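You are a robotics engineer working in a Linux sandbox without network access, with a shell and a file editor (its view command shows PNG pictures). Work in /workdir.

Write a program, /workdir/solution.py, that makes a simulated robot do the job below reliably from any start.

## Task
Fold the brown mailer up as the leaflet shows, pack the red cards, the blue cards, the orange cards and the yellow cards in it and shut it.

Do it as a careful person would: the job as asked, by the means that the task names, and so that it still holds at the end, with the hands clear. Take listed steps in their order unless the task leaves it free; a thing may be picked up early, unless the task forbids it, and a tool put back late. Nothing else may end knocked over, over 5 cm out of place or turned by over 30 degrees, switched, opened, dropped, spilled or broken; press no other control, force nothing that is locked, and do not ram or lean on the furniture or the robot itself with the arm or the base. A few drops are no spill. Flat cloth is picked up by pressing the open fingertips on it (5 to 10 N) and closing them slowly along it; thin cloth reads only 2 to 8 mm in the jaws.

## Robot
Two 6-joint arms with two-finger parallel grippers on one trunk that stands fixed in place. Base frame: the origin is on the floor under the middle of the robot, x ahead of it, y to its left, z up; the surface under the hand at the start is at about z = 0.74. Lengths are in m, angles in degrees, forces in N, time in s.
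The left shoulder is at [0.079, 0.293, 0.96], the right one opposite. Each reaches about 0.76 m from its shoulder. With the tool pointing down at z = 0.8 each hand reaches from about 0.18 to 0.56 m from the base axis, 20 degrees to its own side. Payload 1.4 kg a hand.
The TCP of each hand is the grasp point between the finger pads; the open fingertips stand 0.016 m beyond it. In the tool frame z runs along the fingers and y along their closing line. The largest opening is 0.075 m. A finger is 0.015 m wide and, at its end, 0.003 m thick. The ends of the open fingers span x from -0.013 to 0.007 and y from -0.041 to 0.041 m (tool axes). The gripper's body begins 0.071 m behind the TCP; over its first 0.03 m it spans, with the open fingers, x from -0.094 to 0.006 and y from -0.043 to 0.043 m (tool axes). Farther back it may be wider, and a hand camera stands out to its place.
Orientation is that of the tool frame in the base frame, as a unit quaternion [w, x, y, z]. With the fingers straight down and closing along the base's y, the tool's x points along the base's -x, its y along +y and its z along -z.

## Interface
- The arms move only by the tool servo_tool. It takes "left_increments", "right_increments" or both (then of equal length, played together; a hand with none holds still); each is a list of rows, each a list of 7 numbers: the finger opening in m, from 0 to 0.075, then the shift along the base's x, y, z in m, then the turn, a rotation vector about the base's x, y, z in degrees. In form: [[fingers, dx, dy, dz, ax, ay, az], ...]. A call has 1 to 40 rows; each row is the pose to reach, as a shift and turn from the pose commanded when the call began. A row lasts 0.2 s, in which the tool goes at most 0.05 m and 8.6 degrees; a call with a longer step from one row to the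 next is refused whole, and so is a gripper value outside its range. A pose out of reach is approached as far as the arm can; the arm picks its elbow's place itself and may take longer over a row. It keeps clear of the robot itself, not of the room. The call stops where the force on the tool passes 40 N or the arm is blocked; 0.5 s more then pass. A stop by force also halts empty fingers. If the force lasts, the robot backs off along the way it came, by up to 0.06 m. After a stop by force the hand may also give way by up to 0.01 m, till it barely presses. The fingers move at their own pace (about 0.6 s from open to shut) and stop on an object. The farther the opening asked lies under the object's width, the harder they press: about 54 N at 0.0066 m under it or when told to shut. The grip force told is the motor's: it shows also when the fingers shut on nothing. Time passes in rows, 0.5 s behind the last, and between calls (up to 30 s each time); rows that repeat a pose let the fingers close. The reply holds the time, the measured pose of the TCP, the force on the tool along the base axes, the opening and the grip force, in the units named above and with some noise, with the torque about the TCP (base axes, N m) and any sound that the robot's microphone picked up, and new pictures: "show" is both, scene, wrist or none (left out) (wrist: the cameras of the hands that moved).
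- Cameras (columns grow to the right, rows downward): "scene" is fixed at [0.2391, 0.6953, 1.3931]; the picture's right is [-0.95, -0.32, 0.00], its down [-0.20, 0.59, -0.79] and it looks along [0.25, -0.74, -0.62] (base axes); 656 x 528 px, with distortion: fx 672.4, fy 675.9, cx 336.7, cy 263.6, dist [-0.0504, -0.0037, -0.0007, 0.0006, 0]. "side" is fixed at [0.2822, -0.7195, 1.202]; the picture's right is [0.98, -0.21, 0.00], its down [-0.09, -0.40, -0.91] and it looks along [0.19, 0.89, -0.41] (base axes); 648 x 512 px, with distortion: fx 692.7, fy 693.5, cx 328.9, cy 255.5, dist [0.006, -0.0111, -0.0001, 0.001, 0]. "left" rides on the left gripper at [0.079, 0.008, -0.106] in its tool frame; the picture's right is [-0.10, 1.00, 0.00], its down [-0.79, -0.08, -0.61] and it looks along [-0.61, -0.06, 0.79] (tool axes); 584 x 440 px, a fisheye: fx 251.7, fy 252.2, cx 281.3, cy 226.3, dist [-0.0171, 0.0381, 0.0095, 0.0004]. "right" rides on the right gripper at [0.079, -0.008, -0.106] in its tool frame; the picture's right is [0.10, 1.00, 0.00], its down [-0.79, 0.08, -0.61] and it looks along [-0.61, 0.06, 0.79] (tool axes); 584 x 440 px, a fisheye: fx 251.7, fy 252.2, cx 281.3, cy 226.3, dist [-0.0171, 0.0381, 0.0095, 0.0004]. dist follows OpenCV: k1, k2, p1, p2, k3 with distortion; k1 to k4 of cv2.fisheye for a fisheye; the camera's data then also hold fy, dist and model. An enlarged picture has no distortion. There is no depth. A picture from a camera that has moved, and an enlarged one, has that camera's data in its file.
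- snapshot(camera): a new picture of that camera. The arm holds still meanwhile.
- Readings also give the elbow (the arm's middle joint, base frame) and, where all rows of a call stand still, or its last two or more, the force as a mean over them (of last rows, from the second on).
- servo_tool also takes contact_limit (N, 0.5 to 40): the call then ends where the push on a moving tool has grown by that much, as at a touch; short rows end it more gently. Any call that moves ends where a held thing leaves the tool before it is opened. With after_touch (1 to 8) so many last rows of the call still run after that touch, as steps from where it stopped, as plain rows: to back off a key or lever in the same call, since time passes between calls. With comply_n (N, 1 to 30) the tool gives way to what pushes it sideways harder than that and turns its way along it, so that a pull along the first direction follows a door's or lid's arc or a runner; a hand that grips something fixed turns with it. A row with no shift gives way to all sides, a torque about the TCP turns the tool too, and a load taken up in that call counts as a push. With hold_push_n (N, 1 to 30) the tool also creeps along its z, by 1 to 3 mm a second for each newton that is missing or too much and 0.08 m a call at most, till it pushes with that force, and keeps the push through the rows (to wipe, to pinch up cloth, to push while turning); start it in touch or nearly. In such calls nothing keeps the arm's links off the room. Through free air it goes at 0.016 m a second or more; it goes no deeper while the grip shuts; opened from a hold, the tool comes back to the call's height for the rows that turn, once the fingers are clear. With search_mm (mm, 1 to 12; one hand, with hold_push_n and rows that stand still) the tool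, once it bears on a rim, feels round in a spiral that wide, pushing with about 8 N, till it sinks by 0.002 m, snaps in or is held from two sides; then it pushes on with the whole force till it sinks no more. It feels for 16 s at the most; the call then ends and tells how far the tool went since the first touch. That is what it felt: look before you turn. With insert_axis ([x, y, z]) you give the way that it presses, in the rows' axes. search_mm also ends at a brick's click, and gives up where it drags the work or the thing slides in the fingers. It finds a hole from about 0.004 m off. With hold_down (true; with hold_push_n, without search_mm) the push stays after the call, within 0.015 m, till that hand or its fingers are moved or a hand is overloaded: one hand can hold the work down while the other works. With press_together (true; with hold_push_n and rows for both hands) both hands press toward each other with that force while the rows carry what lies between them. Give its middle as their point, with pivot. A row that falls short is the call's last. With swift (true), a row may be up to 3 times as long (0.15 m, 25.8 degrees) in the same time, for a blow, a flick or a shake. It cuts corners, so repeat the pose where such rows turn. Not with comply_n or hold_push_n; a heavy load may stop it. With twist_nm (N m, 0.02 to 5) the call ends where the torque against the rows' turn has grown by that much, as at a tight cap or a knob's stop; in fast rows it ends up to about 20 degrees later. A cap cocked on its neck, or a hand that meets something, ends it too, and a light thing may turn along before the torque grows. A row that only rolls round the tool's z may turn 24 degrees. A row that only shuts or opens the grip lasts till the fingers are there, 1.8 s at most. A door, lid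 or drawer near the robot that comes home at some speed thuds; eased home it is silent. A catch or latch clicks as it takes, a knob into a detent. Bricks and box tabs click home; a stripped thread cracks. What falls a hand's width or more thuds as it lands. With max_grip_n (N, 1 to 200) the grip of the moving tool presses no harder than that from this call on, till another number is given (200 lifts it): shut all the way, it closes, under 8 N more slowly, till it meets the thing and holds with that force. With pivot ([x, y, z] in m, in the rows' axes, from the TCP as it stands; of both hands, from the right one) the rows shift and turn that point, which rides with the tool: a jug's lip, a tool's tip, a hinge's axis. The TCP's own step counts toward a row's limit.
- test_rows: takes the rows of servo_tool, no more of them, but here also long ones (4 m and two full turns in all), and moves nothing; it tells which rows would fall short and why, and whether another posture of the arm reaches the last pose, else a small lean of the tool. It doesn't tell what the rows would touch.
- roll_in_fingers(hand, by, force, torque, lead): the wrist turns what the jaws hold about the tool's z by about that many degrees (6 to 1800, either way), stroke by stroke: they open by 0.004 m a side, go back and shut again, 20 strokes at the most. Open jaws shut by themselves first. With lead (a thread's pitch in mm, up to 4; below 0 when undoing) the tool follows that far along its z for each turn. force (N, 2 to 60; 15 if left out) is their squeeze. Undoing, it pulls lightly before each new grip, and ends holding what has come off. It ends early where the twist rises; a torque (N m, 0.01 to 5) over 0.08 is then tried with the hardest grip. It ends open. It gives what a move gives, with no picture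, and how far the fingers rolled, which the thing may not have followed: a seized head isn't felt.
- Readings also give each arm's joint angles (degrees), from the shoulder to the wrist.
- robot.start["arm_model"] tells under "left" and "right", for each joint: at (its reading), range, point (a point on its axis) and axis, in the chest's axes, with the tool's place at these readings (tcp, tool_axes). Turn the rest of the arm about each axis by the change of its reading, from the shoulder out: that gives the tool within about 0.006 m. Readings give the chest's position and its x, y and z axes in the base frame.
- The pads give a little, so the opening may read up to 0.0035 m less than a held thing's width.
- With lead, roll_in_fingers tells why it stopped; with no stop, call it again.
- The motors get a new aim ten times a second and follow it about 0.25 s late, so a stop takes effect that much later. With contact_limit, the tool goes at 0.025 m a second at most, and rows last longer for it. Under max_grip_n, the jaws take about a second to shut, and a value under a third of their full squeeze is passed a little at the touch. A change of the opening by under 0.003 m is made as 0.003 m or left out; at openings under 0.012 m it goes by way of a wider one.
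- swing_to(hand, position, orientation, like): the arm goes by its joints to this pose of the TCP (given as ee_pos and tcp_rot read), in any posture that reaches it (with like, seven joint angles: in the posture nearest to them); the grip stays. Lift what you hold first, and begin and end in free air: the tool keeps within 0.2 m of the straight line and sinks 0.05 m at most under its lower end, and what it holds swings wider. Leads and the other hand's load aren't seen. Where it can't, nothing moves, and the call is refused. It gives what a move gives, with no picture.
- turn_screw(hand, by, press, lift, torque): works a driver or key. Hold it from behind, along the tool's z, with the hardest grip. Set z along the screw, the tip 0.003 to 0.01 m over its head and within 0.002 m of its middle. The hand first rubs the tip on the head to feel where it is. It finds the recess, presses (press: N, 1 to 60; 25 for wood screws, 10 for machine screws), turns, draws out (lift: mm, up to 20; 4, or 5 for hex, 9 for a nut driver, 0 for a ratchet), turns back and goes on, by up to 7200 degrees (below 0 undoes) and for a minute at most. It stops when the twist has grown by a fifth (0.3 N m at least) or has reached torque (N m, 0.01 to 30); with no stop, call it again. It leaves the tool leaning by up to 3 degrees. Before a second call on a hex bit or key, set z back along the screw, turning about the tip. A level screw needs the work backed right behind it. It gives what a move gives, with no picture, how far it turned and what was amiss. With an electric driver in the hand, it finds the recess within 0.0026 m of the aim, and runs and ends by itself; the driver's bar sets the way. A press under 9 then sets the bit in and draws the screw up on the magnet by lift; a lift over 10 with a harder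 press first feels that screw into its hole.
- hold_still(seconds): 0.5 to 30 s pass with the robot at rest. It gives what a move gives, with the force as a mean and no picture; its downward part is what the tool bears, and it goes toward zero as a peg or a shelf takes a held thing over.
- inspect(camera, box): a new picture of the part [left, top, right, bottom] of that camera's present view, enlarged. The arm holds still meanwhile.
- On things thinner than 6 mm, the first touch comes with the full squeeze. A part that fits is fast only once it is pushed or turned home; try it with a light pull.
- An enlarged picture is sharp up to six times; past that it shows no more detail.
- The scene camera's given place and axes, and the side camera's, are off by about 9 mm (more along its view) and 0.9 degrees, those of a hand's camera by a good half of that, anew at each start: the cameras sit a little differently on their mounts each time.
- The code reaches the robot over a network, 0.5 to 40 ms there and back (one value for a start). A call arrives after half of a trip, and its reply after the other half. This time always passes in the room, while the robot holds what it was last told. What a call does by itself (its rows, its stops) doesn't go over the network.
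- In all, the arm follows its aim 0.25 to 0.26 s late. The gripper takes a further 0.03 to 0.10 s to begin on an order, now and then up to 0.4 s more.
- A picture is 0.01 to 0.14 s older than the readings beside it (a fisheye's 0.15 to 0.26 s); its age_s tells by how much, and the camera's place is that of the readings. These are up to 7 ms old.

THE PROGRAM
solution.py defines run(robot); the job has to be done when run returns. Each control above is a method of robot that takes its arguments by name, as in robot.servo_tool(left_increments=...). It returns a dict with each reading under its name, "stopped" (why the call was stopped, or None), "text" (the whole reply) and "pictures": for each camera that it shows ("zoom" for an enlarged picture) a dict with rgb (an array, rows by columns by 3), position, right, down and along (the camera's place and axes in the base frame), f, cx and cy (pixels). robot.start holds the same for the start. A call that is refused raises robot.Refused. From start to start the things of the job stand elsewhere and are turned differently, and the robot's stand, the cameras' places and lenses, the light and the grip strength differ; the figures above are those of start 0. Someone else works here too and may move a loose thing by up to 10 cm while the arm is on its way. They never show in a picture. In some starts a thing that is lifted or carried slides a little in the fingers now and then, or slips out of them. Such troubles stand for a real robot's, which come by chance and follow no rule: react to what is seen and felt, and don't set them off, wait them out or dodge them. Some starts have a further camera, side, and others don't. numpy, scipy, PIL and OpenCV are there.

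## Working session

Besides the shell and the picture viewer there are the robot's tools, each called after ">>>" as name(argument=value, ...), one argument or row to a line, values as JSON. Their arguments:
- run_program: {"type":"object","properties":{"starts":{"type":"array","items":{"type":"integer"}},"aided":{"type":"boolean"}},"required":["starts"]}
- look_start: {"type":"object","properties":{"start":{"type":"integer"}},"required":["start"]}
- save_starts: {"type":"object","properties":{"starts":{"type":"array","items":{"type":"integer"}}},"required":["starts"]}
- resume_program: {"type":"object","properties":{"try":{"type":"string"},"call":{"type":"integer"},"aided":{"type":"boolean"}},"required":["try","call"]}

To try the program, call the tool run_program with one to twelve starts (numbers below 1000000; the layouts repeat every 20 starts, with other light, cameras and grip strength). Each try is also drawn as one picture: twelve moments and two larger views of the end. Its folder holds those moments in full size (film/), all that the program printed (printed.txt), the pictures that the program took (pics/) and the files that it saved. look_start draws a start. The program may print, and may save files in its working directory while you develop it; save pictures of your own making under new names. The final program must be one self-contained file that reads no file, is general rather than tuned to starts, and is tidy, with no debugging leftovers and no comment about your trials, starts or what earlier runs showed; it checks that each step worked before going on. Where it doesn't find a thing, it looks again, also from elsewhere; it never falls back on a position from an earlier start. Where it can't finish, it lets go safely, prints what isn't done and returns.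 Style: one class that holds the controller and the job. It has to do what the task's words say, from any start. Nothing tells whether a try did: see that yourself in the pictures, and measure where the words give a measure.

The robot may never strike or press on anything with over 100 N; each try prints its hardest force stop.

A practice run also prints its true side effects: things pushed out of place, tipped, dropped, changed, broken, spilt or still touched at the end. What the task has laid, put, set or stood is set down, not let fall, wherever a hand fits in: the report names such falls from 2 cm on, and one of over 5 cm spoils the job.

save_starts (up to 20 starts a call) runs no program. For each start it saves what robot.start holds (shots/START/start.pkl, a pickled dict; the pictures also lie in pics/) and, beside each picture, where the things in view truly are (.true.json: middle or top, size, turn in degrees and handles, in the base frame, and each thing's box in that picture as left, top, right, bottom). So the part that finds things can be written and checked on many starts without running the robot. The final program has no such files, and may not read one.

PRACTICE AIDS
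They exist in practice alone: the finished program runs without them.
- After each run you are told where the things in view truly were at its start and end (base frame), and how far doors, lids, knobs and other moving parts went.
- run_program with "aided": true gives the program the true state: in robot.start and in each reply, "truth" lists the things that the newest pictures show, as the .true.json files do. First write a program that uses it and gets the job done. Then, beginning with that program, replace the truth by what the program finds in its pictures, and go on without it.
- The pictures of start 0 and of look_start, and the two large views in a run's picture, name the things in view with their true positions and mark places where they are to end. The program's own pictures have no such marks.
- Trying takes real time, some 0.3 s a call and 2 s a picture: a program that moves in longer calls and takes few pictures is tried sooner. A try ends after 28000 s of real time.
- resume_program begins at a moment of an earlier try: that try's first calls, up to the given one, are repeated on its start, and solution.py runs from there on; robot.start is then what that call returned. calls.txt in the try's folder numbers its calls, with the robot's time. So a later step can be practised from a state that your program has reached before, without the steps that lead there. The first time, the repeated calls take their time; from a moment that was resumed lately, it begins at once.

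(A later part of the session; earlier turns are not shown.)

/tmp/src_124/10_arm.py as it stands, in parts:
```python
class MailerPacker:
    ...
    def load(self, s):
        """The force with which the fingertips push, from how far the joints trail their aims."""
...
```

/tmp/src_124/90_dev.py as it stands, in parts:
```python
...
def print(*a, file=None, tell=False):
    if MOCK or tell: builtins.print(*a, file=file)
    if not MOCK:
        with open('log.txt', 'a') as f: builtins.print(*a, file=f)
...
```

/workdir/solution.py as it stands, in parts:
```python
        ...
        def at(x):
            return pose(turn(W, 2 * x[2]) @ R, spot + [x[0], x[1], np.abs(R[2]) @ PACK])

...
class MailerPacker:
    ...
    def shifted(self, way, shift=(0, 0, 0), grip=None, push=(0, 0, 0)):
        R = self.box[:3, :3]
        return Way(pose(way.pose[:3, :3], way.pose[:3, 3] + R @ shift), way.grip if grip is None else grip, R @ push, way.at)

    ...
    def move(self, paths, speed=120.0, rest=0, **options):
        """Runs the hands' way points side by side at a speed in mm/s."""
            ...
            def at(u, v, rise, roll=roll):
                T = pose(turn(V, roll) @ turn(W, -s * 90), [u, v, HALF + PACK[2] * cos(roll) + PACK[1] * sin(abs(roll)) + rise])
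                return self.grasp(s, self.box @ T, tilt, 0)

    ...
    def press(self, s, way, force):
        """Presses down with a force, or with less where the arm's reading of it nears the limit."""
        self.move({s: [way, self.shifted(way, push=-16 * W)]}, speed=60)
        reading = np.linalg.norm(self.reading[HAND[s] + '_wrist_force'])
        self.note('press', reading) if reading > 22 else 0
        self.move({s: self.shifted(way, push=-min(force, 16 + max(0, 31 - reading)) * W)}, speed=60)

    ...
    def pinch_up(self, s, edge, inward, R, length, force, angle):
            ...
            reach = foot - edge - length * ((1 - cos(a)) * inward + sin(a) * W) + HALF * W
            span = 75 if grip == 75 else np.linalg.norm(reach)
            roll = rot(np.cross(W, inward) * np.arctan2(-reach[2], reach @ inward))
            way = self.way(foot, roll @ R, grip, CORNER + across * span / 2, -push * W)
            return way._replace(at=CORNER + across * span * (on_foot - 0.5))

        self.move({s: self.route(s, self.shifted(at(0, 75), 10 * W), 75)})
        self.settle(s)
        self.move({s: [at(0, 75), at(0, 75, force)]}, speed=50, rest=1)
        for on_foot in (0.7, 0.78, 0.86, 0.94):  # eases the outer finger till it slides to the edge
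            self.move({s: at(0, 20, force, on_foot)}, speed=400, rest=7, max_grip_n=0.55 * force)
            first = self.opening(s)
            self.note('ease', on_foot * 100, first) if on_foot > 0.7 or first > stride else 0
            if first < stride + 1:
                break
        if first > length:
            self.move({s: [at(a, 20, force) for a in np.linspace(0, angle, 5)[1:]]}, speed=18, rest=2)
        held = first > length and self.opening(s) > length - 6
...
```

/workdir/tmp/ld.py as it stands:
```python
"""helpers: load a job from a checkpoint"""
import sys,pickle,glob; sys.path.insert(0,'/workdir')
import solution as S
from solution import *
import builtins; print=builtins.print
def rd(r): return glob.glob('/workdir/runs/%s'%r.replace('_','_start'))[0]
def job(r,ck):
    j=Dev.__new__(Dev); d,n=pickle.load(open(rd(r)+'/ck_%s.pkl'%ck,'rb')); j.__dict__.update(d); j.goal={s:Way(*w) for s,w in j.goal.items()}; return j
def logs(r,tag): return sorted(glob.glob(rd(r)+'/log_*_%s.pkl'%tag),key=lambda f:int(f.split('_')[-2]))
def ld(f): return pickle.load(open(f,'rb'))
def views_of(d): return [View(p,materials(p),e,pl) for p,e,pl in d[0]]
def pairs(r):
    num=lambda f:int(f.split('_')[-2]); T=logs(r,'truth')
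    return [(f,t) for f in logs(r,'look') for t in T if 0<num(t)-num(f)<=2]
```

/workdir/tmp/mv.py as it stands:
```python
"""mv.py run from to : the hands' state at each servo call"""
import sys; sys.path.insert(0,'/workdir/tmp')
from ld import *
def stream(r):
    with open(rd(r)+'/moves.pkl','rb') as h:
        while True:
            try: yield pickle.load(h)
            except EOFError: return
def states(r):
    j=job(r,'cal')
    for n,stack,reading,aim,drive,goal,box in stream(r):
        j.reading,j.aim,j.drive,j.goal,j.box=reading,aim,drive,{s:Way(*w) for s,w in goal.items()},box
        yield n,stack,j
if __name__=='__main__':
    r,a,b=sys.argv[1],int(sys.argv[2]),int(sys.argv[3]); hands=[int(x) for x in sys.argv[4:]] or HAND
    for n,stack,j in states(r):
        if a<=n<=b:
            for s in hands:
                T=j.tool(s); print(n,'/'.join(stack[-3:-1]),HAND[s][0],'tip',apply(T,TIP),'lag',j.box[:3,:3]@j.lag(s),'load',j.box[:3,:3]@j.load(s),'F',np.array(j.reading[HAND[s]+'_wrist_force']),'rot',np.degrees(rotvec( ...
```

```bash
cd /workdir && sed -n 346,662p src/30_fold.py
```

```text
                way = self.against({outer: angle}, outer, (30, s * (141 - over / 4)), R, min(42, 3 * max(0, over - 6)), (-s,))
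            return self.shifted(self.above_table(way, 2), push=inward * (skew * U - s * V) - down * W)

        ready = self.shifted(behind(first), (12 + first / 3) * s * V)
        self.move({s: self.route(s, self.shifted(ready, 6 * s * V + 6 * W), 85, 200) + [ready]})
        self.settle(s)
        self.bend(s, outer, lambda a: behind(a, min(a, 6)), first, 84, 8, by_side=False)
        self.show(s, 'risen')
        stages = (15, 7, 4), (30, 6, 9), (50, 3 if curl < 70 else 6, 11), (70, 1 if curl < 70 else 5, 12)
        self.move({s: [behind(90, *stage) for stage in stages] + [self.on_wall(s, 12)]}, speed=40, rest=1)
        self.show(s, 'over')
        _, v, w = self.tip(s, TIP - s * V * 21)
        on_top = s * v < 84 and w > 43 or MOCK
        self.angles.update({outer: 50, top: 50, inner: 65} if on_top else {outer: 45})
        return on_top

    def latch_side(self, s):
        """The far hand leaves its hold and pinches the side wall flat; the near hand presses the tabs
        into their slots. Tells whether they clicked."""
        def astride(v, w, down=0.0, gap=0.0):
            grip = 94.8 - v + gap
            return self.way((-16, s * v, w), lean(s, 0, 34), grip, TIP - s * V * grip / 2, -down * W)

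        loose, self.heard = self.shifted(self.goal[-s]), []
        free = loose._replace(grip=30) if self.place(loose)[2] > 10 else loose
        rising = [self.shifted(free, rise * W) for rise in (15, 85 - self.place(loose)[2])]
        self.move({-s: [loose, loose, free, free, *rising, astride(20, 85, gap=-30), astride(62, 76, gap=10)]}, speed=80)
        self.show(s, 'above')
        self.settle(-s)
        self.move({-s: [astride(62, 50, 2, 8), astride(63, 38, 6, 3), astride(65, 24, 4, 1), astride(68, 9, 3, 1)],
                   s: [self.on_wall(s, down) for down in (12, 12, 8, 4)]}, speed=40, rest=1)
        for down in (9, 15, 21):
            if self.tip(-s)[2] > 16:
                self.show(s, 'stuck')
                self.move({-s: astride(66, 9, down, 2)}, speed=40, rest=2)
        self.show(s, 'down')
        self.move({-s: [astride(68, 9, 3, 1), astride(76, 8, 1), astride(85.8, 8)], s: self.on_wall(s, 1)}, speed=30)
        for rest in (3, 10):
            for force, grip in ((3, 0), (16, 0), (20, 12), (25, 12), (29, 12)):
                self.move({s: self.on_wall(s, force), -s: self.goal[-s]._replace(grip=grip)}, speed=60, rest=rest)
                self.show(s, 'press %d' % force)
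                if len(self.heard) > 1 and grip or self.opening(-s) < 5 or CFG.get('fail', 0) and force == 16 and CFG.pop('fail'):
                    return bool(self.heard)
        return bool(self.heard)

    def build_side(self, s):
        self.arrange()
        if self.angles.get(('outer', s), 0) < 20:
            self.crease_ears([s], 76)
        if self.locked:
            self.hold_base(-s)
        else:
            self.hold_ear(-s)
            self.stand_front(s)
            self.look('front', hands=[s])
        if not self.raise_side(s):
            raise Stopped('a side wall did not come up')
        latched = self.latch_side(s) or MOCK
        free = self.shifted(self.goal[-s], grip=30 if latched else 60)
        self.move({-s: free, s: self.on_wall(s, 6)}, speed=100, rest=3, max_grip_n=200)
        self.move({-s: [self.shifted(free, 70 * W - 16 * U), self.shifted(free, 75 * W - 16 * U - 120 * s * V)]}, speed=80)
        loose = self.on_wall(s, 0)
        self.move({s: [loose, loose, self.shifted(loose, 9 * W + 8 * s * V), self.shifted(loose, 25 * W + 70 * s * V)]}, speed=80)
        walls = 'front', 'back', *((name, s) for name in ('outer', 'top', 'inner', 'front ear', 'back ear'))
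        if latched:
            self.locked.update(dict.fromkeys(walls, 90))
            self.angles.update(self.locked)
        self.look(*(name for name in walls if name not in self.locked), 'lid')

    def wall_grip(self, s, ahead, grip, rise=0.0, down=0.0):
        return self.way((-27 - rise / 4, s * 90, 42 + rise), lean(s, 0, ahead), grip, TIP, -down * W)

    def hold_side(self, s):
        self.move({s: self.route(s, self.wall_grip(s, 25, 30, 35), 85) + [self.wall_grip(s, 25, 30)]})
        self.move({s: self.wall_grip(s, 25, 0)}, speed=80, rest=3)

    def carry_box(self, s, station):
        self.hold_side(s)
        self.box = station
        self.move({s: self.wall_grip(s, 25, 0)}, speed=60, rest=2)
        self.move({s: self.wall_grip(s, 25, 30)}, speed=80, rest=2)

    def lid_push(self, s, a, gap=0.0):
        spot = np.interp(a, [-30, 10], [208, 225]), s * np.interp(a, [-20, 30], [62, 30])
        return self.sweep('lid', a, spot, lean(s, np.interp(a, [0, 30, 70], [58, 50, 35]), 12), gap)

    def raise_lid(self, s, most=28):
        """One hand holds a side wall while the other swings the lid up and past upright."""
        first = self.angles['lid']
        start, free, held = self.lid_push(s, first, gap=8), self.wall_grip(-s, 52, 30), self.wall_grip(-s, 52, 0)
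        self.move({-s: free, s: self.route(s, self.shifted(start, 50 * s * V), 85, 170) + [start]})
        self.move({-s: [held, held, self.shifted(held, push=-8 * W)]}, speed=80, rest=2)
        self.bend(s, 'lid', partial(self.lid_push, s), first, most, 6)
        self.peek('raised', half=150, at=(0, 0, 80))
        self.move({s: [self.lid_push(s, most), self.lid_push(s, -10)]}, speed=80)
        above = self.shifted(free, 26 * W - 24 * U)
        self.move({-s: [held, free, free, above, self.shifted(above, 8 * W - 60 * s * V)]}, speed=80)
        self.angles['lid'] = 3

    def hold_wall(self, s, force=24):
        way = self.way((-8, s * 91, 59.8), lean(s, 32, 10), 0, CORNER + s * 2.5 * V)
        self.move({s: [self.shifted(way, 20 * W + 50 * s * V), self.shifted(way, 7 * W)]}, speed=80, rest=1)
        self.settle(s)
        self.press(s, way, force)

    def bend_lid(self, s, most=76):
        self.set_crease(s, 'lid', partial(self.lid_push, s), 0, most, 22, 50 * W + 60 * s * V, limit=6)
        self.angles['lid'] = min(self.angles['lid'], 26)

    def ridge_grip(self, s, lid, flap, grip, out):
        """The way point with one fingertip on the lid and the other on the flap, astride their crease."""
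        poses = panel_poses({**self.angles, 'lid': lid, 'flap': flap})
        (along, _, up), (down, _, front) = -poses['lid'][:3, :3].T, poses['flap'][:3, :3].T * [[1], [1], [-1]]
        R = lean(s, out, 28, 90)
        span = grip * R[:, 1] * np.sign(R[0, 1])
        behind, _ = np.linalg.lstsq(np.c_[along, -down], span + HALF * (front - up), rcond=None)[0]
        return self.way(apply(poses['lid'], (246.6, 0, 0)) + behind * along + HALF * up - span / 2, R, grip, CORNER)

    def lead_lid(self, s, hold, *stages):
        """Leads lid and flap through stages of their grip: at each, the soft arm pushes as hard as it was
        pushed back, and the hand at the way point `hold` pushes against it."""
        for way in [self.ridge_grip(s, *stage) for stage in stages]:
            for _ in range(4):
                push = self.load(s) * (1, 0, 1)
                pushing = self.shifted(way, push=push * 11 / max(11, np.linalg.norm(push)))
                self.move({s: pushing, -s: hold._replace(push=hold.push - pushing.push * (0.7, 0.7, 0))}, speed=40)
                if np.linalg.norm(self.lag(s)[::2]) < 4:
                    break

    def shut_lid(self, s):
        """Pinches the flap in, leads it down behind the front wall, and presses the lid home."""
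        def show(tag):
            self.note(self.tip(s) - self.place(self.goal[s]), self.load(s))
            self.peek(tag, half=130, at=(0, 0, 80))

        hold, start = self.goal[-s], self.ridge_grip(s, self.angles['lid'], max(62, self.angles['flap']), 50, 5)
        self.move({s: self.route(s, self.shifted(start, 25 * W), 175)})
        self.move({s: start}, speed=40)
        self.lead_lid(s, hold, (45, 75, 47, 0), (50, 90, 45, -5), (54, 102, 43, -10), (57, 112, 42, -13))
        show('bent in')
        if self.angles['lid'] < 45 and not (self.load(s)[0] > 1.2 or MOCK):
            raise Stopped('the lid slipped out of the fingers')
        self.lead_lid(s, hold, (63, 112, 42, -15), (68, 112, 42, -15))
        show('at wall')
        self.lead_lid(s, hold, (73, 106, 42, -15), (77, 98, 42, -13), (79, 88, 44, -9))
        show('entered')

        def on_lid(a, force, out=3):
            R = lean(s, out, 28, 90)
            lid = panel_poses({**self.angles, 'lid': a})['lid']
            return self.way(apply(lid, (209, 0, -HALF)), R, 60, CORNER + V * np.sign(R[0, 1]) * 30, force * lid[:3, 2])

        self.move({s: on_lid(80, 4, -5), -s: hold}, speed=40, rest=2)
        show('let go')
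        for force in (5, 9, 14):
            self.move({s: on_lid(90, force)}, speed=40, rest=3)
            show('press %d' % force)
            if self.lag(s)[2] > 14:
                raise Stopped('the finger is not on the lid')
        self.dwell()
        up = self.shifted(on_lid(90, 0), 80 * W + 20 * U)
        self.move({s: [on_lid(90, 0), up, self.shifted(up, 190 * s * V)]}, speed=60)
        self.angles.update(dict.fromkeys(('lid', 'flap', ('wing', LEFT), ('wing', RIGHT)), 90))
        self.peek('shut', half=150, at=(0, 0, 80))

    # ---- The job ----

    def insist(self, done, attempt, failure, tries=4):
        for count in range(tries):
            if done():
                return
            try:
                attempt(count)
            except Stopped as stop:
                self.note('STOPPED', stop)
                self.back_off()
                self.look(*self.loose_creases())
        if failure and not done():
            raise Setback(failure)

    def back_off(self):
        """Sets a held pack down, lets go, and draws the hands back along their fingers and up."""
        for s in HAND:
            if self.goal[s].grip == 0 and self.holds_pack(s):
                with suppress(Stopped):
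                    self.move({s: self.shifted(self.goal[s], (4 - self.tip(s)[2]) * W)}, speed=25, contact_limit=6)
        for _ in range(3):
            loose = {s: Way(self.tool(s), min(75, self.opening(s) + 12), np.zeros(3)) for s in HAND}
            back = {s: drawn_back(way, 35) for s, way in loose.items()}
            up = {s: self.shifted(way, max(0, 120 - self.place(way)[2]) * W) for s, way in back.items()}
            with suppress(Stopped):
                self.move(loose, speed=80, rest=3, max_grip_n=200)
                self.move({s: [back[s], up[s]] for s in HAND}, speed=60)
                return

    def at_station(self):
        off, (shift, angle) = inv(self.station) @ self.box, (36, 10) if self.locked else (14, 4)
        return np.linalg.norm(off[:2, 3]) < shift and off[0, 0] > cos(angle)

    def built(self):
        """The sides whose walls are latched."""
        return [s for s in HAND if ('outer', s) in self.locked]

    def arrange(self):
        """Brings the mailer to its station, and clears the table round it while a side wall lies flat."""
        def attempt(_):
            if self.built():
                self.carry_box(self.built()[0], self.station)
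            else:
                self.slide(self.station)
            self.look()
            clear()

        def clear():
            if len(self.built()) < 2:
                self.clear_table()

        clear()
        self.insist(self.at_station, attempt, 'the mailer does not slide into reach', 5)

    def crease(self, name, least, fold, most):
        """Folds a crease, farther each time, till it stays at the least angle."""
        def attempt(count):
            self.arrange()
            fold(most + 5 * count)

        self.insist(lambda: self.angles.get(name, 0) >= least, attempt, 'a crease does not stay folded')

    def crease_lid(self):
        self.crease(('wing', LEFT), 83, partial(self.crease_wing, LEFT), 155)
        self.crease('flap', 58, partial(self.crease_flap, RIGHT), 108)
        self.crease(('wing', RIGHT), 83, partial(self.crease_wing, RIGHT), 155)

    def crease_walls(self):
        self.station = self.borne
        self.crease('back', 55, partial(self.crease_back_wall, LEFT), 144)
        self.station = self.inland
        self.crease('front', 75, partial(self.crease_front_wall, RIGHT), 152)
        self.station = self.far
        for s in HAND:
            self.lift_side(s)

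    def crease_ears(self, sides=HAND, least=86):
        for s in sides:
            for end, name in ((-1, 'front ear'), (1, 'back ear')):
                self.crease((name, s), least, partial(self.crease_ear, s, end), 157)

    def build_sides(self, sides=(RIGHT, LEFT)):
        for s in sides:
            self.insist(lambda: s in self.built(), lambda _: self.build_side(s), 'a side wall does not latch')

    def pack_all(self):
        def attempt(colour, count):
            if colour not in self.packs or count % 4 == 3:
                self.packs.pop(colour, None)
                self.look_inside()
                self.park(*HAND)
                self.find_packs([view for *_, view in self.tour(LOOKOUTS[-5:])])
                self.look()
                return
            self.arrange()
            T = self.packs[colour]
            handy, taken = self.handy(self.side_of(T)), grown(footprint(panel_corners(self.box, self.angles)), 50)
            approach = grown(footprint([[T[:2, 3], T[:2, 3] - (120, 0), handy]]), 45)
            if self.pack(colour):
                return
            if any(self.move_pack(colour, taken, rise, handy) or self.evict(taken | approach, rise, colour)
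                   for rise in (LOW, HIGH)):
                self.look()
            else:
                self.packs.pop(colour)
                self.ground[GRID[..., 0] > 200] *= 0.88  # the heights are guessed on the safe side

        for colour in COLOURS:
            self.insist(lambda: colour in self.packed, partial(attempt, colour), f'the {colour} cards are not in the mailer', 11)
            self.insist(lambda: not self.misplaced(), lambda count: self.tidy(self.misplaced()[-(count % 2)]), None, 3)

    def close_box(self):
        def swing_up(_):
            self.carry_box(LEFT, self.station)
            self.raise_lid(RIGHT)
            self.look('lid')

        def shut(_):
            self.hold_wall(LEFT)
            self.look('lid', hands=[RIGHT])
            if self.angles['lid'] < 20:
                self.bend_lid(RIGHT)
                self.look('lid', hands=[RIGHT])
            self.shut_lid(RIGHT)
            self.lift_off(LEFT, slant=0)
            self.dwell()
            self.look('lid')

        self.station = pose(turn(W, -22), self.far[:3, 3])
        self.insist(lambda: self.angles['lid'] > -10 and self.at_station(), swing_up, 'the lid does not stay up')
        self.insist(lambda: self.angles['lid'] > 86, shut, 'the lid does not stay shut', 5)

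    def fold_up(self):
        self.survey(self.calibrate())
        self.look()
        self.crease_lid()
        self.crease_walls()
        self.crease_ears()
        self.build_sides()

    def run(self):
        steps = {'folding the mailer up': self.fold_up, 'packing the cards': self.pack_all, 'shutting the mailer': self.close_box}
        for done, step in enumerate(steps.values()):
            try:
                step()
            except (Setback, self.robot.Refused) as reason:
                with suppress(self.robot.Refused):
                    self.back_off()
                print(f'Stopped: {reason}. Not done: {", ".join(list(steps)[done:])}.')
                return
        print('The mailer is folded up, packed and shut.')
```

```bash
cd /workdir && for p in 263:288 266:272 270:342 273:321; do s=${p%:*}; c=${p#*:}; echo == $s; python3 tmp/mv.py 124_$s $((c-4)) $((c+1)) 2>&1 | cut -c1-250; n=$(grep -n "^STOPS" runs/124_start$s/log.txt | head -1 | cut -d: -f1); sed -n "$((n-5)),$((n-2))p" runs/124_start$s/log.txt | cut -c1-200; done
```

```text
== 263
284 pinch_up/settle l tip [375.9 157.7 890.9] lag [-0.7 -1.6 -0.9] load [ 0.1 -0.4 -0.6] F [ 0.7 -0.9  0.2] rot [-0.3 -0.2  0.2] q [ 21.   6. 116.  32.  78. -25.] op 74.9
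284 pinch_up/settle r tip [293.4 -71.6 752.2] lag [1.9 4.  1.1] load [ 1.   1.6 -2.9] F [ 0.6  1.  -0.5] rot [-0.4  0.3  0. ] q [ 41.  24. 129.  11.  75. -50.] op 75.1
285 pinch_up/settle l tip [375.9 157.7 890.9] lag [-0.7 -1.6 -0.9] load [ 0.1 -0.4 -0.6] F [ 0.7 -1.4  0.4] rot [-0.3 -0.2  0.2] q [ 21.   6. 116.  32.  78. -25.] op 74.9
285 pinch_up/settle r tip [296.7 -65.2 754.9] lag [-1.4 -2.4 -1.5] load [-0.3 -1.4  0.5] F [-0.7 -1.2  0. ] rot [ 0.5 -0.3 -0.1] q [ 41.  24. 128.  10.  75. -50.] op 75.1
286 pinch_up/settle l tip [375.9 157.7 890.9] lag [-0.7 -1.6 -0.9] load [ 0.1 -0.4 -0.6] F [ 1.2 -0.3  0.1] rot [-0.3 -0.2  0.2] q [ 21.   6. 116.  32.  78. -25.] op 74.9
286 pinch_up/settle r tip [294.7 -70.1 751. ] lag [0.6 2.5 2.3] load [-0.5  0.3  3.4] F [-3.2 -1.8  1.7] rot [-0.4  0.2 -0.2] q [ 41.  24. 129.  11.  76. -50.] op 75.1
287 pinch_panel/pinch_up l tip [375.9 157.7 890.9] lag [-0.7 -1.6 -0.9] load [ 0.1 -0.4 -0.6] F [ 0.9 -0.7 -0.6] rot [-0.3 -0.2  0.2] q [ 21.   6. 116.  32.  78. -25.] op 74.9
287 pinch_panel/pinch_up r tip [284.9 -74.  738.1] lag [10.4  6.5  5.2] load [-0.7 -2.7 12.7] F [ 1.  -0.1 29.8] rot [-1.2  2.2 -0. ] q [ 41.  26. 129.  10.  75. -50.] op 74.9
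288 pinch_panel/pinch_up l tip [375.9 157.6 890.8] lag [-0.7 -1.5 -0.8] load [ 0.  -0.4 -0.5] F [-1.5  0.7 -0.2] rot [-0.3 -0.2  0.2] q [ 21.   6. 116.  32.  78. -25.] op 74.9
288 pinch_panel/pinch_up r tip [296.7 -67.9 745.3] lag [ 3.1  0.3 -1.7] load [ -1.4   1.7 -29.5] F [ 1.3 -0.4  4.9] rot [-0.3  0.2  0.2] q [ 41.  26. 128.   9.  75. -51.] op 65.9
289 insist/back_off l tip [375.9 157.7 890.8] lag [ 0.  -0.1 -0. ] load [ 0.2 -0.1 -0.5] F [-0.4  0.9 -0.3] rot [-0.  0.  0.] q [ 21.   6. 116.  32.  78. -25.] op 74.9
289 insist/back_off r tip [291.1 -68.7 745.8] lag [ 5.6  0.8 -0.6] load [ 1.3  0.3 -3.3] F [-1.3 -0.4  2.8] rot [0.1 1.3 0.1] q [ 41.  26. 128.  10.  74. -50.] op 74.5
settle 3.3 3.8
settle 3.8 4.6
settle 4.6 3.2
settle 3.2 3.5
== 266
268 pinch_panel/make_room l tip [375.6 216.1 889.6] lag [-0.6  0.9  0.4] load [-0.3  0.3  0.5] F [ 0.9 -0.8 -0.3] rot [-0.1 -0.2 -0.2] q [ 10.   4. 119.  39.  76. -37.] op 75.1
268 pinch_panel/make_room r tip [ 375.2 -136.7  889.2] lag [-0.5  0.2  0.8] load [ 1.4  5.4 -5. ] F [4.  2.6 0.9] rot [ 0.1  0.1 -0. ] q [ 24.   9. 114.  35.  78. -23.] op 74.5
269 pinch_panel/pinch_up l tip [299.   89.4 754.8] lag [ 1.3 -0.5 -1.5] load [ -5.5  49.3 130.6] F [-1.9  1.2  2.4] rot [-0.3 -0.2 -0.3] q [ 38.  22. 132.  13.  76. -50.] op 75.1
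269 pinch_panel/pinch_up r tip [ 375.  -136.7  888.9] lag [-0.3  0.1  1.1] load [-0.2 -0.2  0.6] F [1.7 0.4 0.4] rot [-0.1  0.2 -0. ] q [ 24.   9. 114.  35.  78. -23.] op 74.5
270 pinch_up/settle l tip [301.4  88.9 752.7] lag [-1.1 -0.1  0.6] load [-0.7  0.3  1.5] F [-0.2  0.8  0. ] rot [0.4 0.1 0.4] q [ 38.  23. 130.  13.  77. -50.] op 75.1
270 pinch_up/settle r tip [ 375.  -136.7  888.9] lag [-0.3  0.1  1.1] load [-0.2 -0.2  0.6] F [0.6 0.5 0.4] rot [-0.1  0.2 -0. ] q [ 24.   9. 114.  35.  78. -23.] op 74.5
271 pinch_up/settle l tip [299.3  88.1 752.5] lag [0.9 0.7 0.8] load [ 0.7  0.3 -1.4] F [ 0.  -0.1 -0.3] rot [-0.5  0.1 -0.1] q [ 38.  23. 131.  12.  76. -50.] op 75.1
271 pinch_up/settle r tip [ 375.  -136.7  888.9] lag [-0.3  0.1  1.1] load [-0.2 -0.2  0.6] F [1.7 0.4 1. ] rot [-0.1  0.2 -0. ] q [ 24.   9. 114.  35.  78. -23.] op 74.5
272 pinch_panel/pinch_up l tip [299.2  88.  745.8] lag [ 1.1  0.8 -2.5] load [-1.7  2.2 10.8] F [ 0.6 -0.1  1.6] rot [-0.4  0.  -0.3] q [ 38.  24. 132.  11.  76. -50.] op 74.8
272 pinch_panel/pinch_up r tip [ 374.9 -136.4  888.7] lag [-0.2 -0.2  1.3] load [-0.3 -0.2  0.8] F [-0.4  0.5  0.5] rot [-0.1  0.2 -0. ] q [ 24.   9. 114.  35.  78. -23.] op 74.5
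273 insist/back_off l tip [300.   86.5 746.5] lag [-0.8  1.5 -0.7] load [ 0.1  0.3 -1.6] F [-0.2  0.1 -0.7] rot [-0.3 -0.1 -0.4] q [ 38.  24. 131.  11.  76. -51.] op 75.1
273 insist/back_off r tip [ 374.1 -136.1  888.1] lag [ 0.8 -0.3  0.6] load [-0.  -0.4  1.1] F [-0.5  0.7  0.2] rot [0.2 0.2 0.2] q [ 24.   9. 114.  35.  77. -23.] op 74.5
== checkpoint lid call 249
wing grip 2.2
#267 look 0.68 [393.2  53.2] -0.8 back 73 lid -71 beL -3 beR -2 {back lid beL beR}
settle 2.0 1.3
== 270
341 hold_base/hold_down l tip [368.4 234.8 888.9] lag [0.8 0.2 1.1] load [-0.1  0.1  0.6] F [-1.8  0.  -0.9] rot [0.1 0.  0. ] q [  8.   3. 120.  40.  73. -43.] op 74.9
341 hold_base/hold_down r tip [376.8  44.3 756. ] lag [-0.7  0.8 -1.2] load [-12.9 -57.  100.3] F [ 0.  -0.3  1. ] rot [ 0.2  0.2 -0.4] q [ 42.  43.  96.  22.  72. -38.] op 0.0
342 hold_down/press l tip [368.5 234.9 889.1] lag [0.8 0.1 0.9] load [-0.1  0.1  0.5] F [0.4 0.2 0.5] rot [ 0.  -0.1  0.1] q [  8.   3. 120.  40.  73. -43.] op 74.9
342 hold_down/press r tip [376.1  43.8 748.3] lag [-0.1  1.3 -2.5] load [-0.7 -0.6  2.9] F [-0.1  0.3  0.9] rot [ 0.1  0.4 -0.5] q [ 42.  45.  96.  21.  71. -38.] op 0.0
343 insist/back_off l tip [368.5 234.9 889. ] lag [ 0.  -0.   0.1] load [ 0.1 -0.1 -0.2] F [ 0.1 -0.2 -0.4] rot [-0. -0. -0.] q [  8.   3. 120.  40.  73. -43.] op 74.9
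343 insist/back_off r tip [376.8  43.7 748.1] lag [-0.6  0.1  0.2] load [-0.2  0.  -0.9] F [-0.8  0.2 -0.5] rot [ 0.1 -0.1 -0.1] q [ 42.  45.  96.  21.  71. -38.] op 11.9
#328 look 0.59 [389.2  76.8] 1.4 iR 4 {iR}
pinch 64.4 56.4 32.2
#340 look 0.59 [388.8  74.2] 1.3 iR 16 {iR}
== checkpoint walls call 340
== 273
317 pinch_panel/pinch_up l tip [398.3 251.7 750.2] lag [ 0.  -0.8  2.7] load [-36.8   8.2 126.3] F [-0.4  0.2  3. ] rot [-0.1 -0.1  0.2] q [  7.  28. 122.  13.  87.   9.] op 75.1
317 pinch_panel/pinch_up r tip [ 373.1 -123.1  891.7] lag [-0.4 -0.2 -1.7] load [ 0.3  0.2 -0.9] F [-0.2  1.1  0.3] rot [-0.1 -0.1  0.1] q [ 25.   8. 114.  36.  80. -22.] op 75.1
318 pinch_up/settle l tip [398.8 251.2 753.4] lag [-0.4 -0.3 -0.5] load [ 1.3 -0.3 -5.9] F [-0.1  1.2 -1.1] rot [0.2 0.4 0.1] q [  7.  28. 122.  15.  87.   9.] op 75.1
318 pinch_up/settle r tip [ 373.1 -123.1  891.7] lag [-0.4 -0.2 -1.7] load [ 0.3  0.2 -0.9] F [ 0.7  0.6 -0.2] rot [-0.1 -0.1  0.1] q [ 25.   8. 114.  36.  80. -22.] op 75.1
319 pinch_panel/pinch_up l tip [395.7 254.7 742. ] lag [ 2.6 -3.8  0.8] load [-2.3  0.  11.7] F [ 1.2 -2.2 21.3] rot [ 1.2  0.6 -0.3] q [  7.  30. 123.  12.  88.   8.] op 74.8
319 pinch_panel/pinch_up r tip [ 373.1 -123.1  891.7] lag [-0.4 -0.2 -1.7] load [ 0.3  0.2 -0.9] F [ 0.7  0.6 -0.4] rot [-0.1 -0.1  0.1] q [ 25.   8. 114.  36.  80. -22.] op 75.1
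320 pinch_panel/pinch_up l tip [395.5 251.4 742.4] lag [ 2.8 -4.7  0.7] load [  0.8   0.8 -22.1] F [ 1.   0.6 19.6] rot [ 0.9  0.8 -0.2] q [  8.  30. 122.  13.  88.   9.] op 65.1
320 pinch_panel/pinch_up r tip [ 373.1 -123.1  891.7] lag [-0.4 -0.2 -1.7] load [ 0.3  0.2 -0.9] F [ 0.8  0.7 -0.7] rot [-0.1 -0.1  0.1] q [ 25.   8. 114.  36.  80. -22.] op 75.1
321 pinch_panel/pinch_up l tip [398.  246.8 767.4] lag [ 0.4 -9.7 -3.8] load [  5.2  18.7 -49.8] F [ 1.4 -0.4  0.8] rot [-1.3  0.7  0.2] q [ 26.  41. 106.  36. 127.  23.] op 56.2
321 pinch_panel/pinch_up r tip [ 373.  -122.9  891.6] lag [-0.3 -0.4 -1.6] load [ 0.2  0.2 -0.8] F [0.  0.1 0.1] rot [-0.1 -0.1  0.1] q [ 26.   8. 114.  36.  80. -22.] op 75.1
322 insist/back_off l tip [398.4 246.5 767.1] lag [-0.4  0.3  0.3] load [-0.2  0.2 -0.9] F [ 0.8 -0.3  0.9] rot [-0.4 -0.5  0.4] q [ 26.  40. 106.  35. 127.  24.] op 68.0
322 insist/back_off r tip [ 373.7 -122.1  893.3] lag [-0.7 -0.8 -1.7] load [ 0.6  0.3 -2.2] F [-1.5 -0.4 -0.1] rot [ 0.2 -0.2  0.1] q [ 26.   8. 114.  36.  80. -22.] op 75.1
#288 look 0.69 [392.7  66.7] -0.1 front 23 {front}
  B front 30/0.7(2,3) 41/1.9(-1,3) 49/2.7(-2,2) 57/3.7(-2,2) 71/4.4(-3,2) 83/5.7(-3,1) 101/5.3(-4,1) 115/4.9(-3,1) 128/5.0(-2,1) 133/7.9(-1,1) 137/11.3(-1,0) 140/14.3(-1,-1)
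#315 look 0.62 [392.4  66.7] -0.1 front 82 feR -8 feL 1 {front feR feL}
settle 2.8 0.7
```

```bash
cd /workdir && cat tmp/mv.py; cat src/90_dev.py; ls runs/124_start266
```

```text
"""mv.py run from to : the hands' state at each servo call"""
import sys; sys.path.insert(0,'/workdir/tmp')
from ld import *
def stream(r):
    with open(rd(r)+'/moves.pkl','rb') as h:
        while True:
            try: yield pickle.load(h)
            except EOFError: return
def states(r):
    j=job(r,'cal')
    for n,stack,reading,aim,drive,goal,box in stream(r):
        j.reading,j.aim,j.drive,j.goal,j.box=reading,aim,drive,{s:Way(*w) for s,w in goal.items()},box
        yield n,stack,j
if __name__=='__main__':
    r,a,b=sys.argv[1],int(sys.argv[2]),int(sys.argv[3]); hands=[int(x) for x in sys.argv[4:]] or HAND
    for n,stack,j in states(r):
        if a<=n<=b:
            for s in hands:
                T=j.tool(s); print(n,'/'.join(stack[-3:-1]),HAND[s][0],'tip',apply(T,TIP),'lag',j.box[:3,:3]@j.lag(s),'load',j.box[:3,:3]@j.load(s),'F',np.array(j.reading[HAND[s]+'_wrist_force']),'rot',np.degrees(rotvec(T[:3,:3]@j.goal[s].pose[:3,:3].T)),'q',np.degrees(j.joints(s)).round(),'op %.1f'%j.opening(s))

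import pickle, json, time, os
np.set_printoptions(precision=1, suppress=True, linewidth=170)
MOCK = False
import builtins
def print(*a, file=None, tell=False):
    if MOCK or tell: builtins.print(*a, file=file)
    if not MOCK:
        with open('log.txt', 'a') as f: builtins.print(*a, file=f)
CFG = json.load(open('/workdir/src/cfg.json'))
NAMES = {'front wall': 'front', 'back wall': 'back', 'lid': 'lid', 'tuck flap': 'flap', 'lid flap': 'flap', 'flap': 'flap'}
for _s in HAND:
    for _a, _b in (('back ear', 'back ear'), ('front ear', 'front ear'), ('outer wall', 'outer'), ('wall top', 'top'), ('inner wall', 'inner'), ('lid wing', 'wing')):
        NAMES[HAND[_s] + ' ' + _a] = (_b, _s)
def short(n): return n if isinstance(n, str) else ''.join(w[0] for w in n[0].split()) + 'LR'[n[1] < 0]
class Proxy:
    def __init__(s, robot): s._r = robot; s.n = 0; s.start = robot.start; s.Refused = robot.Refused
    def __getattr__(s, name):
        f = getattr(s._r, name)
        def g(**kw):
            s.n += 1; r = f(**kw)
            odd = [l for l in r['text'].split('\n') if name == 'servo_tool' and not l.startswith(('t:', 'left_', 'right_', 'chest', 'left joints allow', 'right joints allow', 'stops so far'))]
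            if odd: print('NOTE', s.n, [o[:230] for o in odd])
            F = [np.linalg.norm(r.get(h + '_wrist_force', 0)) for h in HAND.values()]
            if max(F) > 32 and name == 'servo_tool':
                import traceback; print('FORCE', s.n, np.round(F), [x.name for x in traceback.extract_stack()[-6:-3]])
            far = [l for l in r['text'].split('\n') if l.startswith('stops so far')]
            if far and far != getattr(s, 'far', None): s.far = far; print('STOPS', s.n, name, far, r['stopped'])
            if name in ('servo_tool', 'hold_still') and not MOCK and hasattr(s, 'job'):
                import traceback
                with open('moves.pkl', 'ab') as h: pickle.dump((s.n, [x.name for x in traceback.extract_stack()[-7:-2]], {k: v for k, v in r.items() if k not in ('pictures', 'truth')}, dict(s.job.aim), dict(s.job.drive), {k: tuple(w) for k, w in s.job.goal.items()}, s.job.box), h)
            if name == 'hold_still' and hasattr(s, 'job'): s.job.reading = r
            return r
        return g
class Dev(MailerPacker):
    def dev_hook(self, *a): pass
    def trace(self, panel, a, f, off):
        true = ''
        if CFG.get('truth', 1) and not MOCK and len(self.traced) % 3 == 2 and CFG.get('trace'): self.peek(None, at=apply(panel_poses(self.angles)[panel], PANELS[panel].point), cams=('scene',)); true = '=%.0f' % self.fresh.get(panel, -99) + (',%.0f,%.0f' % tuple(self.fresh.get((k, panel[1]), -99) for k in ('top', 'inner')) if panel[0] == 'outer' else '')
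        self.traced.append('%.0f%s/%.1f(%.0f,%.0f)' % (a, true, f, *off[:2]))
    def bend(self, s, panel, *a, **k):
        self.traced = []; r = super().bend(s, panel, *a, **k)
        if not MOCK: print('  B', short(panel), ' '.join(self.traced))
        return r
    def load(self, s): return np.full(3, 1e-9) * 0 + [0, 0, 1e-9] if MOCK else super().load(s)
    def log(self, tag, data):
        if not MOCK: pickle.dump(data, open('log_%03d_%s.pkl' % (self.robot.n, tag), 'wb'))
    def set_gauge(self):
        if MOCK or not CFG.get('truth', 1): return
        self.peek(None); self.gauge = self.box @ inv(self.true_box); D = inv(self.true_box) @ self.box
        print('gauge', D[:3, 3], '%.1f' % np.degrees(rotvec(D[:3, :3])[2]), 'near', self.near[:2, 3])
    def calibrate(self):
        if MOCK: self.tour(); return []
        return super().calibrate()
    def survey(self, views):
        if MOCK:
            self.__dict__.update(pickle.load(open('/workdir/tmp/maps/%d.pkl' % self.robot._r.tag, 'rb'))); self.choose_stations(); return
        super().survey(views); self.set_gauge()
        self.log('map', {k: getattr(self, k) for k in ('table', 'ground', 'near', 'far', 'packs', 'box')})
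    def find_packs(self, *a):
        if MOCK:
            self.packs.update({c: T for c, T in getattr(self, 'mock_packs', {}).items() if c not in self.packs and c not in self.packed}); return True
        old = dict(self.packs); r = super().find_packs(*a)
        for c in old:
            if np.linalg.norm((old[c] - self.packs[c])[:2, 3]) > 10: print('WARN moved', c, old[c][:2, 3].round(), self.packs[c][:2, 3].round(), '#%d' % self.robot.n)
        return r
    def view(self, s):
        return View(None, None, None, None) if MOCK else super().view(s)
    def set_down(self, s, carry, down):
        if CFG.get('misplace') and len(down) == 2 and (len(self.packed) + int(self.first['left_ee_pos'][0] * 1e4)) % 6 == 0:
            v = self.place(down[0])[1]; print('WARN misplace', len(self.packed)); down = [down[0], self.shifted(down[1], 15 * np.sign(v) * V)]
        return super().set_down(s, carry, down)
    def holds_pack(self, s): return MOCK or super().holds_pack(s)
    def look(self, *creases, hands=HAND):
        if MOCK:
            self.mock_packs = {**getattr(self, 'mock_packs', {}), **self.packs}; return self.park(*hands)
        super().look(*creases, hands=hands)
        if not CFG.get('truth', 1):
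            return print('#%d look %.2f' % (self.robot.n, self.share), self.box[:2, 3], '%.1f' % np.degrees(rotvec(self.box[:3, :3])[2]), ' '.join('%s %.0f' % (short(k), self.angles[k]) for k in creases), '{%s}' % ' '.join(map(short, creases)))
        box, angles, packs = self.box, dict(self.angles), dict(self.packs); self.peek(None)
        for k in angles:
            if k not in self.fresh: self.true_angles[k] = angles[k]
        D = inv(self.gauge @ self.true_box) @ box; T = self.true_angles
        print('#%d look %.2f at' % (self.robot.n, self.share), box[:2, 3].round(), '%.0f' % np.degrees(rotvec(box[:3, :3])[2]), 'err', D[:2, 3], '%.1f' % np.degrees(rotvec(D[:3, :3])[2]),
              ' '.join('%s %.0f' % (short(k), T.get(k, 0)) + '(%+.0f)' % (angles[k] - T.get(k, 0)) * (k in self.fresh) for k in angles if k in creases or abs(angles[k] - T.get(k, 0)) > 5.5), '{%s}' % ' '.join(map(short, creases)))
        self.log('truth', (self.gauge @ self.true_box, dict(T), set(self.fresh), {c: self.seen.get(c + ' cards') for c in COLOURS}, self.gauge))
        if CFG.get('truth', 1) == 2: self.box = self.gauge @ self.true_box; self.angles = {k: T.get(k, 0) for k in angles}
    def note(self, *a): print(*[np.round(x, 1) if isinstance(x, (float, np.ndarray)) else x for x in a])
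    def zoom(self, cam, half=190, at=(30, 0, 45)):
        p = self.first['pictures'][cam]
        C = pose(np.stack([p['right'], p['down'], p['along']], 1), 1000 * np.array(p['position']))
        P = apply(inv(C) @ self.box, at); u = P[:2] / P[2] * p['f'] + [p['cx'], p['cy']]; r = half * p['f'] / P[2]; h, w = p['rgb'].shape[:2]
        out = self.robot.inspect(camera=cam, box=[int(max(0, u[0] - r)), int(max(0, u[1] - r * .8)), int(min(w, u[0] + r)), int(min(h, u[1] + r * .8))])
        if not MOCK: cv2.imwrite('z%d.jpg' % self.robot.n, out['pictures']['zoom']['rgb'][..., ::-1])
        return out
    def peek(self, tag, half=230, at=(50, 0, 45), cams=('scene', 'side')):
        if MOCK or not CFG.get('truth', 1): return
        A, seen = {}, {}
        for cam in cams:
            if cam not in self.first['pictures']: continue
            for t in self.zoom(cam, half, at).get('truth') or []:
                seen[t['name']] = t
                if 'now' in t: A[NAMES.get(t['name'][13:], t['name'])] = t['now']
        self.fresh = A; self.true_angles = {**getattr(self, 'true_angles', {}), **A}; self.seen = {**getattr(self, 'seen', {}), **seen}
        m = seen.get('brown mailer'); where = ''
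        if m:
            self.true_box = self.box_of(seen); D = inv(self.box) @ self.gauge @ self.true_box
            where = 'off %s %.1f tilt %s' % (D[:2, 3], np.degrees(rotvec(D[:3, :3])[2]), m['tilt'])
        old = getattr(self, 'told', {}); self.told = dict(self.true_angles)
        if tag: print('#%d t%.0f %s:' % (self.robot.n, self.reading['t'], tag), ' '.join('%s %.0f' % (short(k), v) for k, v in sorted(A.items(), key=lambda kv: short(kv[0])) if abs(v - old.get(k, 0)) > 2), where)
    def tell(self, tag, s):
        if MOCK or not CFG.get('truth', 1): return
        D = inv(self.box) @ self.gauge @ self.true_box
        print('   #%d %s:' % (self.robot.n, tag), ' '.join('%s %.0f' % (short(k), self.fresh[k]) for k in ('front', 'back', *((n, s) for n in ('front ear', 'back ear', 'outer', 'top', 'inner'))) if k in self.fresh), D[:2, 3].round(), '%.0f' % np.degrees(rotvec(D[:3, :3])[2]), 'tilt', self.seen['brown mailer']['tilt'])
    def tips(self, s, point=(0, 0, 8), r=95):
        p = self.first['pictures'][HAND[s]]; u = project(p, apply(inv(self.mount[s]), point))
        out = self.robot.inspect(camera=HAND[s], box=[int(u[0] - r), int(u[1] - r * .6), int(u[0] + r), int(u[1] + r * .6)])
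        cv2.imwrite('z%d.jpg' % self.robot.n, out['pictures']['zoom']['rgb'][..., ::-1]); return self.robot.n
    def wrench(self, s, point):
        q = self.joints(s); T, P, A = self.chain(s, q)
        torque = (self.solve(s, self.aim[s], q)[0] - self.drive[s][1] - q) / SERVO_GIVE
        J = np.c_[np.cross(A, apply(T, point) - P) / 1000, A]; w = np.linalg.lstsq(J, torque, rcond=1e-3)[0]
        true = self.stand @ self.chain(s, q + self.slack(s, q) - DRIVE_GIVE * torque)[0]
        return self.box[:3, :3].T @ w[:3], self.box[:3, :3].T @ w[3:], inv(self.box) @ true, np.degrees(q)
    def box_of(self, seen):
        m = seen['brown mailer']; P, Q = [[0, 0]], [m['centre'][:2]]
        for n, t in seen.items():
            k = NAMES.get(n[13:])
            if k and 'pivot' in t:
                pn = PANELS[k]; T = panel_poses(self.true_angles)[pn.parent]
                if pn.parent == 'base' or (pn.parent in ('back', ) and abs(self.true_angles.get('back', 0)) < 1 and k == 'lid') or k[0] == 'top': P.append(apply(T, pn.point)[:2]); Q.append(t['pivot'][:2])
        P, Q = np.array(P, float), 1000 * np.array(Q); yaw = np.radians(m['yaw'] + 90)
        if len(P) > 2:
            p, q = P - P.mean(0), Q - Q.mean(0); y2 = np.arctan2((p[:, 0] * q[:, 1] - p[:, 1] * q[:, 0]).sum(), (p * q).sum()); yaw += np.clip(y2 - yaw, -0.009, 0.009)
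        R = rot(yaw * W); return pose(R, [*(Q.mean(0) - R[:2, :2] @ P.mean(0)), 741.5])
    def checkpoint(self, name):
        if MOCK: return
        pickle.dump(({k: ({s: tuple(w) for s, w in v.items()} if k == 'goal' else tuple(v) if k == 'last_fit' else v) for k, v in self.__dict__.items() if k not in ('robot', 'dev_hook')}, self.robot.n), open('ck_%s.pkl' % name, 'wb'))
        print('== checkpoint', name, 'call', self.robot.n)
def run(robot):
    robot = Proxy(robot)
    if CFG.get('resume'):
        ck, (d, robot.n) = min(((c, pickle.load(open('/workdir/runs/%s/ck_%s.pkl' % (r, c), 'rb'))) for r, c in CFG['resume']), key=lambda x: abs(x[1][0]['reading']['t'] - robot.start['t']))
        CFG['steps'] = CFG['steps'][CFG['steps'].index('@' + ck) + 1:]
        job = Dev.__new__(Dev); job.__dict__.update(d); job.robot = robot; job.reading = robot.start; job.goal = {s: Way(*w) for s, w in job.goal.items()}
        job.last_fit = Fit(*d.get('last_fit', (0.5, job.box, dict(job.angles))))
        job.drags = d.get('drags', [])
        if 'inland' not in d: st = job.station; job.choose_stations(); job.station = st if st[0, 3] > 390 else job.near
    else:
        job = Dev(robot); job.first = robot.start; job.true_angles = {}
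        job.gauge = np.eye(4)
        if MOCK: job.box = job.box_of({t['name']: t for t in robot.start['truth']})
        job.log('start', robot.start)
    env = dict(globals(), j=job); robot.job = job
    for i, step in enumerate(CFG['steps']):
        if step.startswith('@'): job.checkpoint(step[1:])
        else:
            try: exec(open('/workdir/src/' + step[1:]).read() if step[0] == '<' else step, env)
            except Setback as e: print('SETBACK', robot.n, step, e, tell=True); break
            except Exception:
                import traceback; print('CRASH', robot.n, step, traceback.format_exc()[-600:], tell=True); break
    print('END call %d t %.0f' % (robot.n, job.reading['t']), tell=True)
calls.txt
ck_cal.pkl
ck_ears.pkl
ck_end.pkl
ck_lid.pkl
ck_packed.pkl
ck_side1.pkl
ck_side2.pkl
ck_walls.pkl
ck_wing.pkl
film
film.png
log.txt
log_000_start.pkl
log_053_tour.pkl
log_054_map.pkl
log_058_look.pkl
log_078_look.pkl
log_098_look.pkl
log_120_look.pkl
log_130_look.pkl
log_145_look.pkl
log_174_look.pkl
log_204_look.pkl
log_218_look.pkl
log_249_look.pkl
log_267_look.pkl
log_278_look.pkl
log_293_look.pkl
log_308_look.pkl
log_337_look.pkl
log_350_look.pkl
log_362_look.pkl
log_390_look.pkl
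log_419_look.pkl
log_445_look.pkl
log_474_look.pkl
log_485_look.pkl
log_514_look.pkl
log_544_look.pkl
log_563_look.pkl
log_566_inside.pkl
log_584_look.pkl
log_587_inside.pkl
log_605_look.pkl
log_608_inside.pkl
log_625_look.pkl
log_628_inside.pkl
log_653_look.pkl
log_663_look.pkl
log_677_look.pkl
log_706_look.pkl
moves.pkl
pics
printed.txt
solution.py
```

```bash
cd /workdir && cat > tmp/stops.py <<'EOF'
import sys,glob,re,pickle,os; sys.path.insert(0,'/workdir/tmp')
import numpy as np
from collections import Counter
C=Counter(); N=0
for d in sorted(glob.glob('/workdir/runs/1[0-9][0-9]_start*')):
    no=int(os.path.basename(d).split('_')[0])
    if no<int(sys.argv[1]) or not os.path.exists(d+'/moves.pkl'): continue
    log=open(d+'/log.txt').read()
    if 'checkpoint cal' not in log: continue
    N+=1
    stops={int(m[1]):m[2] for m in re.finditer(r"^NOTE (\d+) \['stopped in (row \d+ \(\w+ hand\)): the force.*?at (\d+) N",log,re.M)}
    hard={int(m[1]):m[3] for m in re.finditer(r"^NOTE (\d+) \['stopped in (row \d+ \(\w+ hand\)): the force.*?at (\d+) N",log,re.M)}
    if not stops: continue
    with open(d+'/moves.pkl','rb') as h:
        while True:
            try: r=pickle.load(h)
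            except EOFError: break
            if r[0] in stops:
                print(os.path.basename(d),r[0],stops[r[0]],hard[r[0]],'/'.join(r[1][:-1])); C['/'.join(r[1][-3:-1])]+=1
print(N,C)
EOF
python3 tmp/stops.py 102
```

```text
102_start103 239 row 5 (right hand) 40 insist/<lambda>/pinch_panel/pinch_up
113_start209 311 row 3 (left hand) 40 attempt/crease_front_wall/pinch_panel/pinch_up
121_start232 138 row 3 (left hand) 48 crease_flap/set_crease/bend/bend
122_start229 354 row 3 (right hand) 40 crease_ear/hold_base/hold_down/press
124_start263 288 row 4 (right hand) 40 insist/<lambda>/pinch_panel/pinch_up
124_start266 272 row 3 (left hand) 40 insist/<lambda>/pinch_panel/pinch_up
124_start270 342 row 3 (right hand) 40 crease_ear/hold_base/hold_down/press
124_start273 321 row 21 (left hand) 40 insist/<lambda>/pinch_panel/pinch_up
70 Counter({'pinch_panel/pinch_up': 5, 'hold_down/press': 2, 'bend/bend': 1})
```

```bash
cd /workdir && python3 - <<'EOF'
import sys; sys.path.insert(0,'tmp'); from ed import *
sub('F','''        self.move({s: [way, self.shifted(way, push=-16 * W)]}, speed=60)
''','''        self.move({s: [way, self.shifted(way, push=-2 * W)]}, speed=20)
        self.move({s: self.shifted(way, push=-16 * W)}, speed=60)
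''')
sub('F','''        self.move({s: [at(0, 75), at(0, 75, force)]}, speed=50, rest=1)
''','''        self.move({s: [at(0, 75), at(0, 75, 2)]}, speed=20)
        self.move({s: at(0, 75, force)}, speed=50, rest=1)
''')
EOF
cat strip.py; cat tmp/lint.py; python3 strip.py; python3 tmp/lint.py solution.py; wc solution.py; awk 'length>130' solution.py
```

```text
"""builds the self-contained solution.py from src/"""
import ast,glob,re,sys
s=''.join(open(f).read()+('\n' if f[-12:-10]>='00' else '') for f in sorted(glob.glob('/workdir/src/[0-8]*.py')))
for a in (' or MOCK','None if MOCK else '," or CFG.get('fail', 0) and force == 16 and CFG.pop('fail')"): s=s.replace(a,'')
drop=set(); DEV=('note','peek','log','trace','show','tell')
for n in ast.walk(ast.parse(s)):
    v=n.value if isinstance(n,ast.Expr) else None
    if isinstance(v,ast.IfExp): v=v.body
    if (isinstance(v,ast.Call) and ast.unparse(v.func) in ['self.'+d for d in DEV]+['show'] or isinstance(n,ast.FunctionDef) and n.name=='show'
        or isinstance(n,ast.If) and re.match('MOCK|CFG',ast.unparse(n.test)) or isinstance(n,ast.Assign) and ast.unparse(n.targets[0])=='self.share'):
        drop|=set(range(n.lineno,n.end_lineno+1+isinstance(n,ast.FunctionDef)))
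s='\n'.join(l for i,l in enumerate(s.split('\n'),1) if i not in drop)
s=re.sub(r'\n{3,}(?=    )','\n\n',s); s=re.sub(r'\n{4,}','\n\n\n',s).rstrip()+'\n\n\ndef run(robot):\n    MailerPacker(robot).run()\n'
assert not re.search(r'MOCK|CFG|self\.(%s)\('%'|'.join(DEV),s); compile(s,'x','exec')
open(sys.argv[1] if len(sys.argv)>1 else '/workdir/solution.py','w').write(s); print(s.count('\n'),'lines')
import ast,sys,builtins,symtable,re
src=open(sys.argv[1]).read(); tree=ast.parse(src); top=symtable.symtable(src,'x','exec')
G={s.get_name() for s in top.get_symbols() if s.is_assigned() or s.is_imported() or s.is_namespace()}
def walk(t):
    for s in t.get_symbols():
        if s.is_global() and s.is_referenced() and s.get_name() not in G and not hasattr(builtins,s.get_name()): print('undefined',t.get_name(),s.get_name())
    for c in t.get_children(): walk(c)
walk(top)
for f in ast.walk(tree):
    if isinstance(f,ast.FunctionDef):
        st={n.id for n in ast.walk(f) if isinstance(n,ast.Name) and isinstance(n.ctx,ast.Store)}|{a.arg for a in f.args.args}
        ld={n.id for n in ast.walk(f) if isinstance(n,ast.Name) and isinstance(n.ctx,ast.Load)}
        if st-ld-{'_','self'}: print('unused',f.name,st-ld-{'_','self'})
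        if len(re.findall(r'\b%s\b'%f.name,src))<2 and f.name!='__init__': print('uncalled',f.name)
for g in G:
    if len(re.findall(r'\b%s\b'%g,src))<2: print('unused global',g)
attrs={n.attr for n in ast.walk(tree) if isinstance(n,ast.Attribute) and ast.unparse(n.value)=='self'}
defs={f.name for f in ast.walk(tree) if isinstance(f,ast.FunctionDef)}
init=[f for f in ast.walk(tree) if isinstance(f,ast.FunctionDef) and f.name=='__init__'][0]
print('attrs not in init',attrs-defs-{n.attr for n in ast.walk(init) if isinstance(n,ast.Attribute)})
print('long lines',[(i,len(l)) for i,l in enumerate(src.split('\n'),1) if len(l)>130])
1800 lines
attrs not in init set()
long lines []
 1800 12407 95488 solution.py
```

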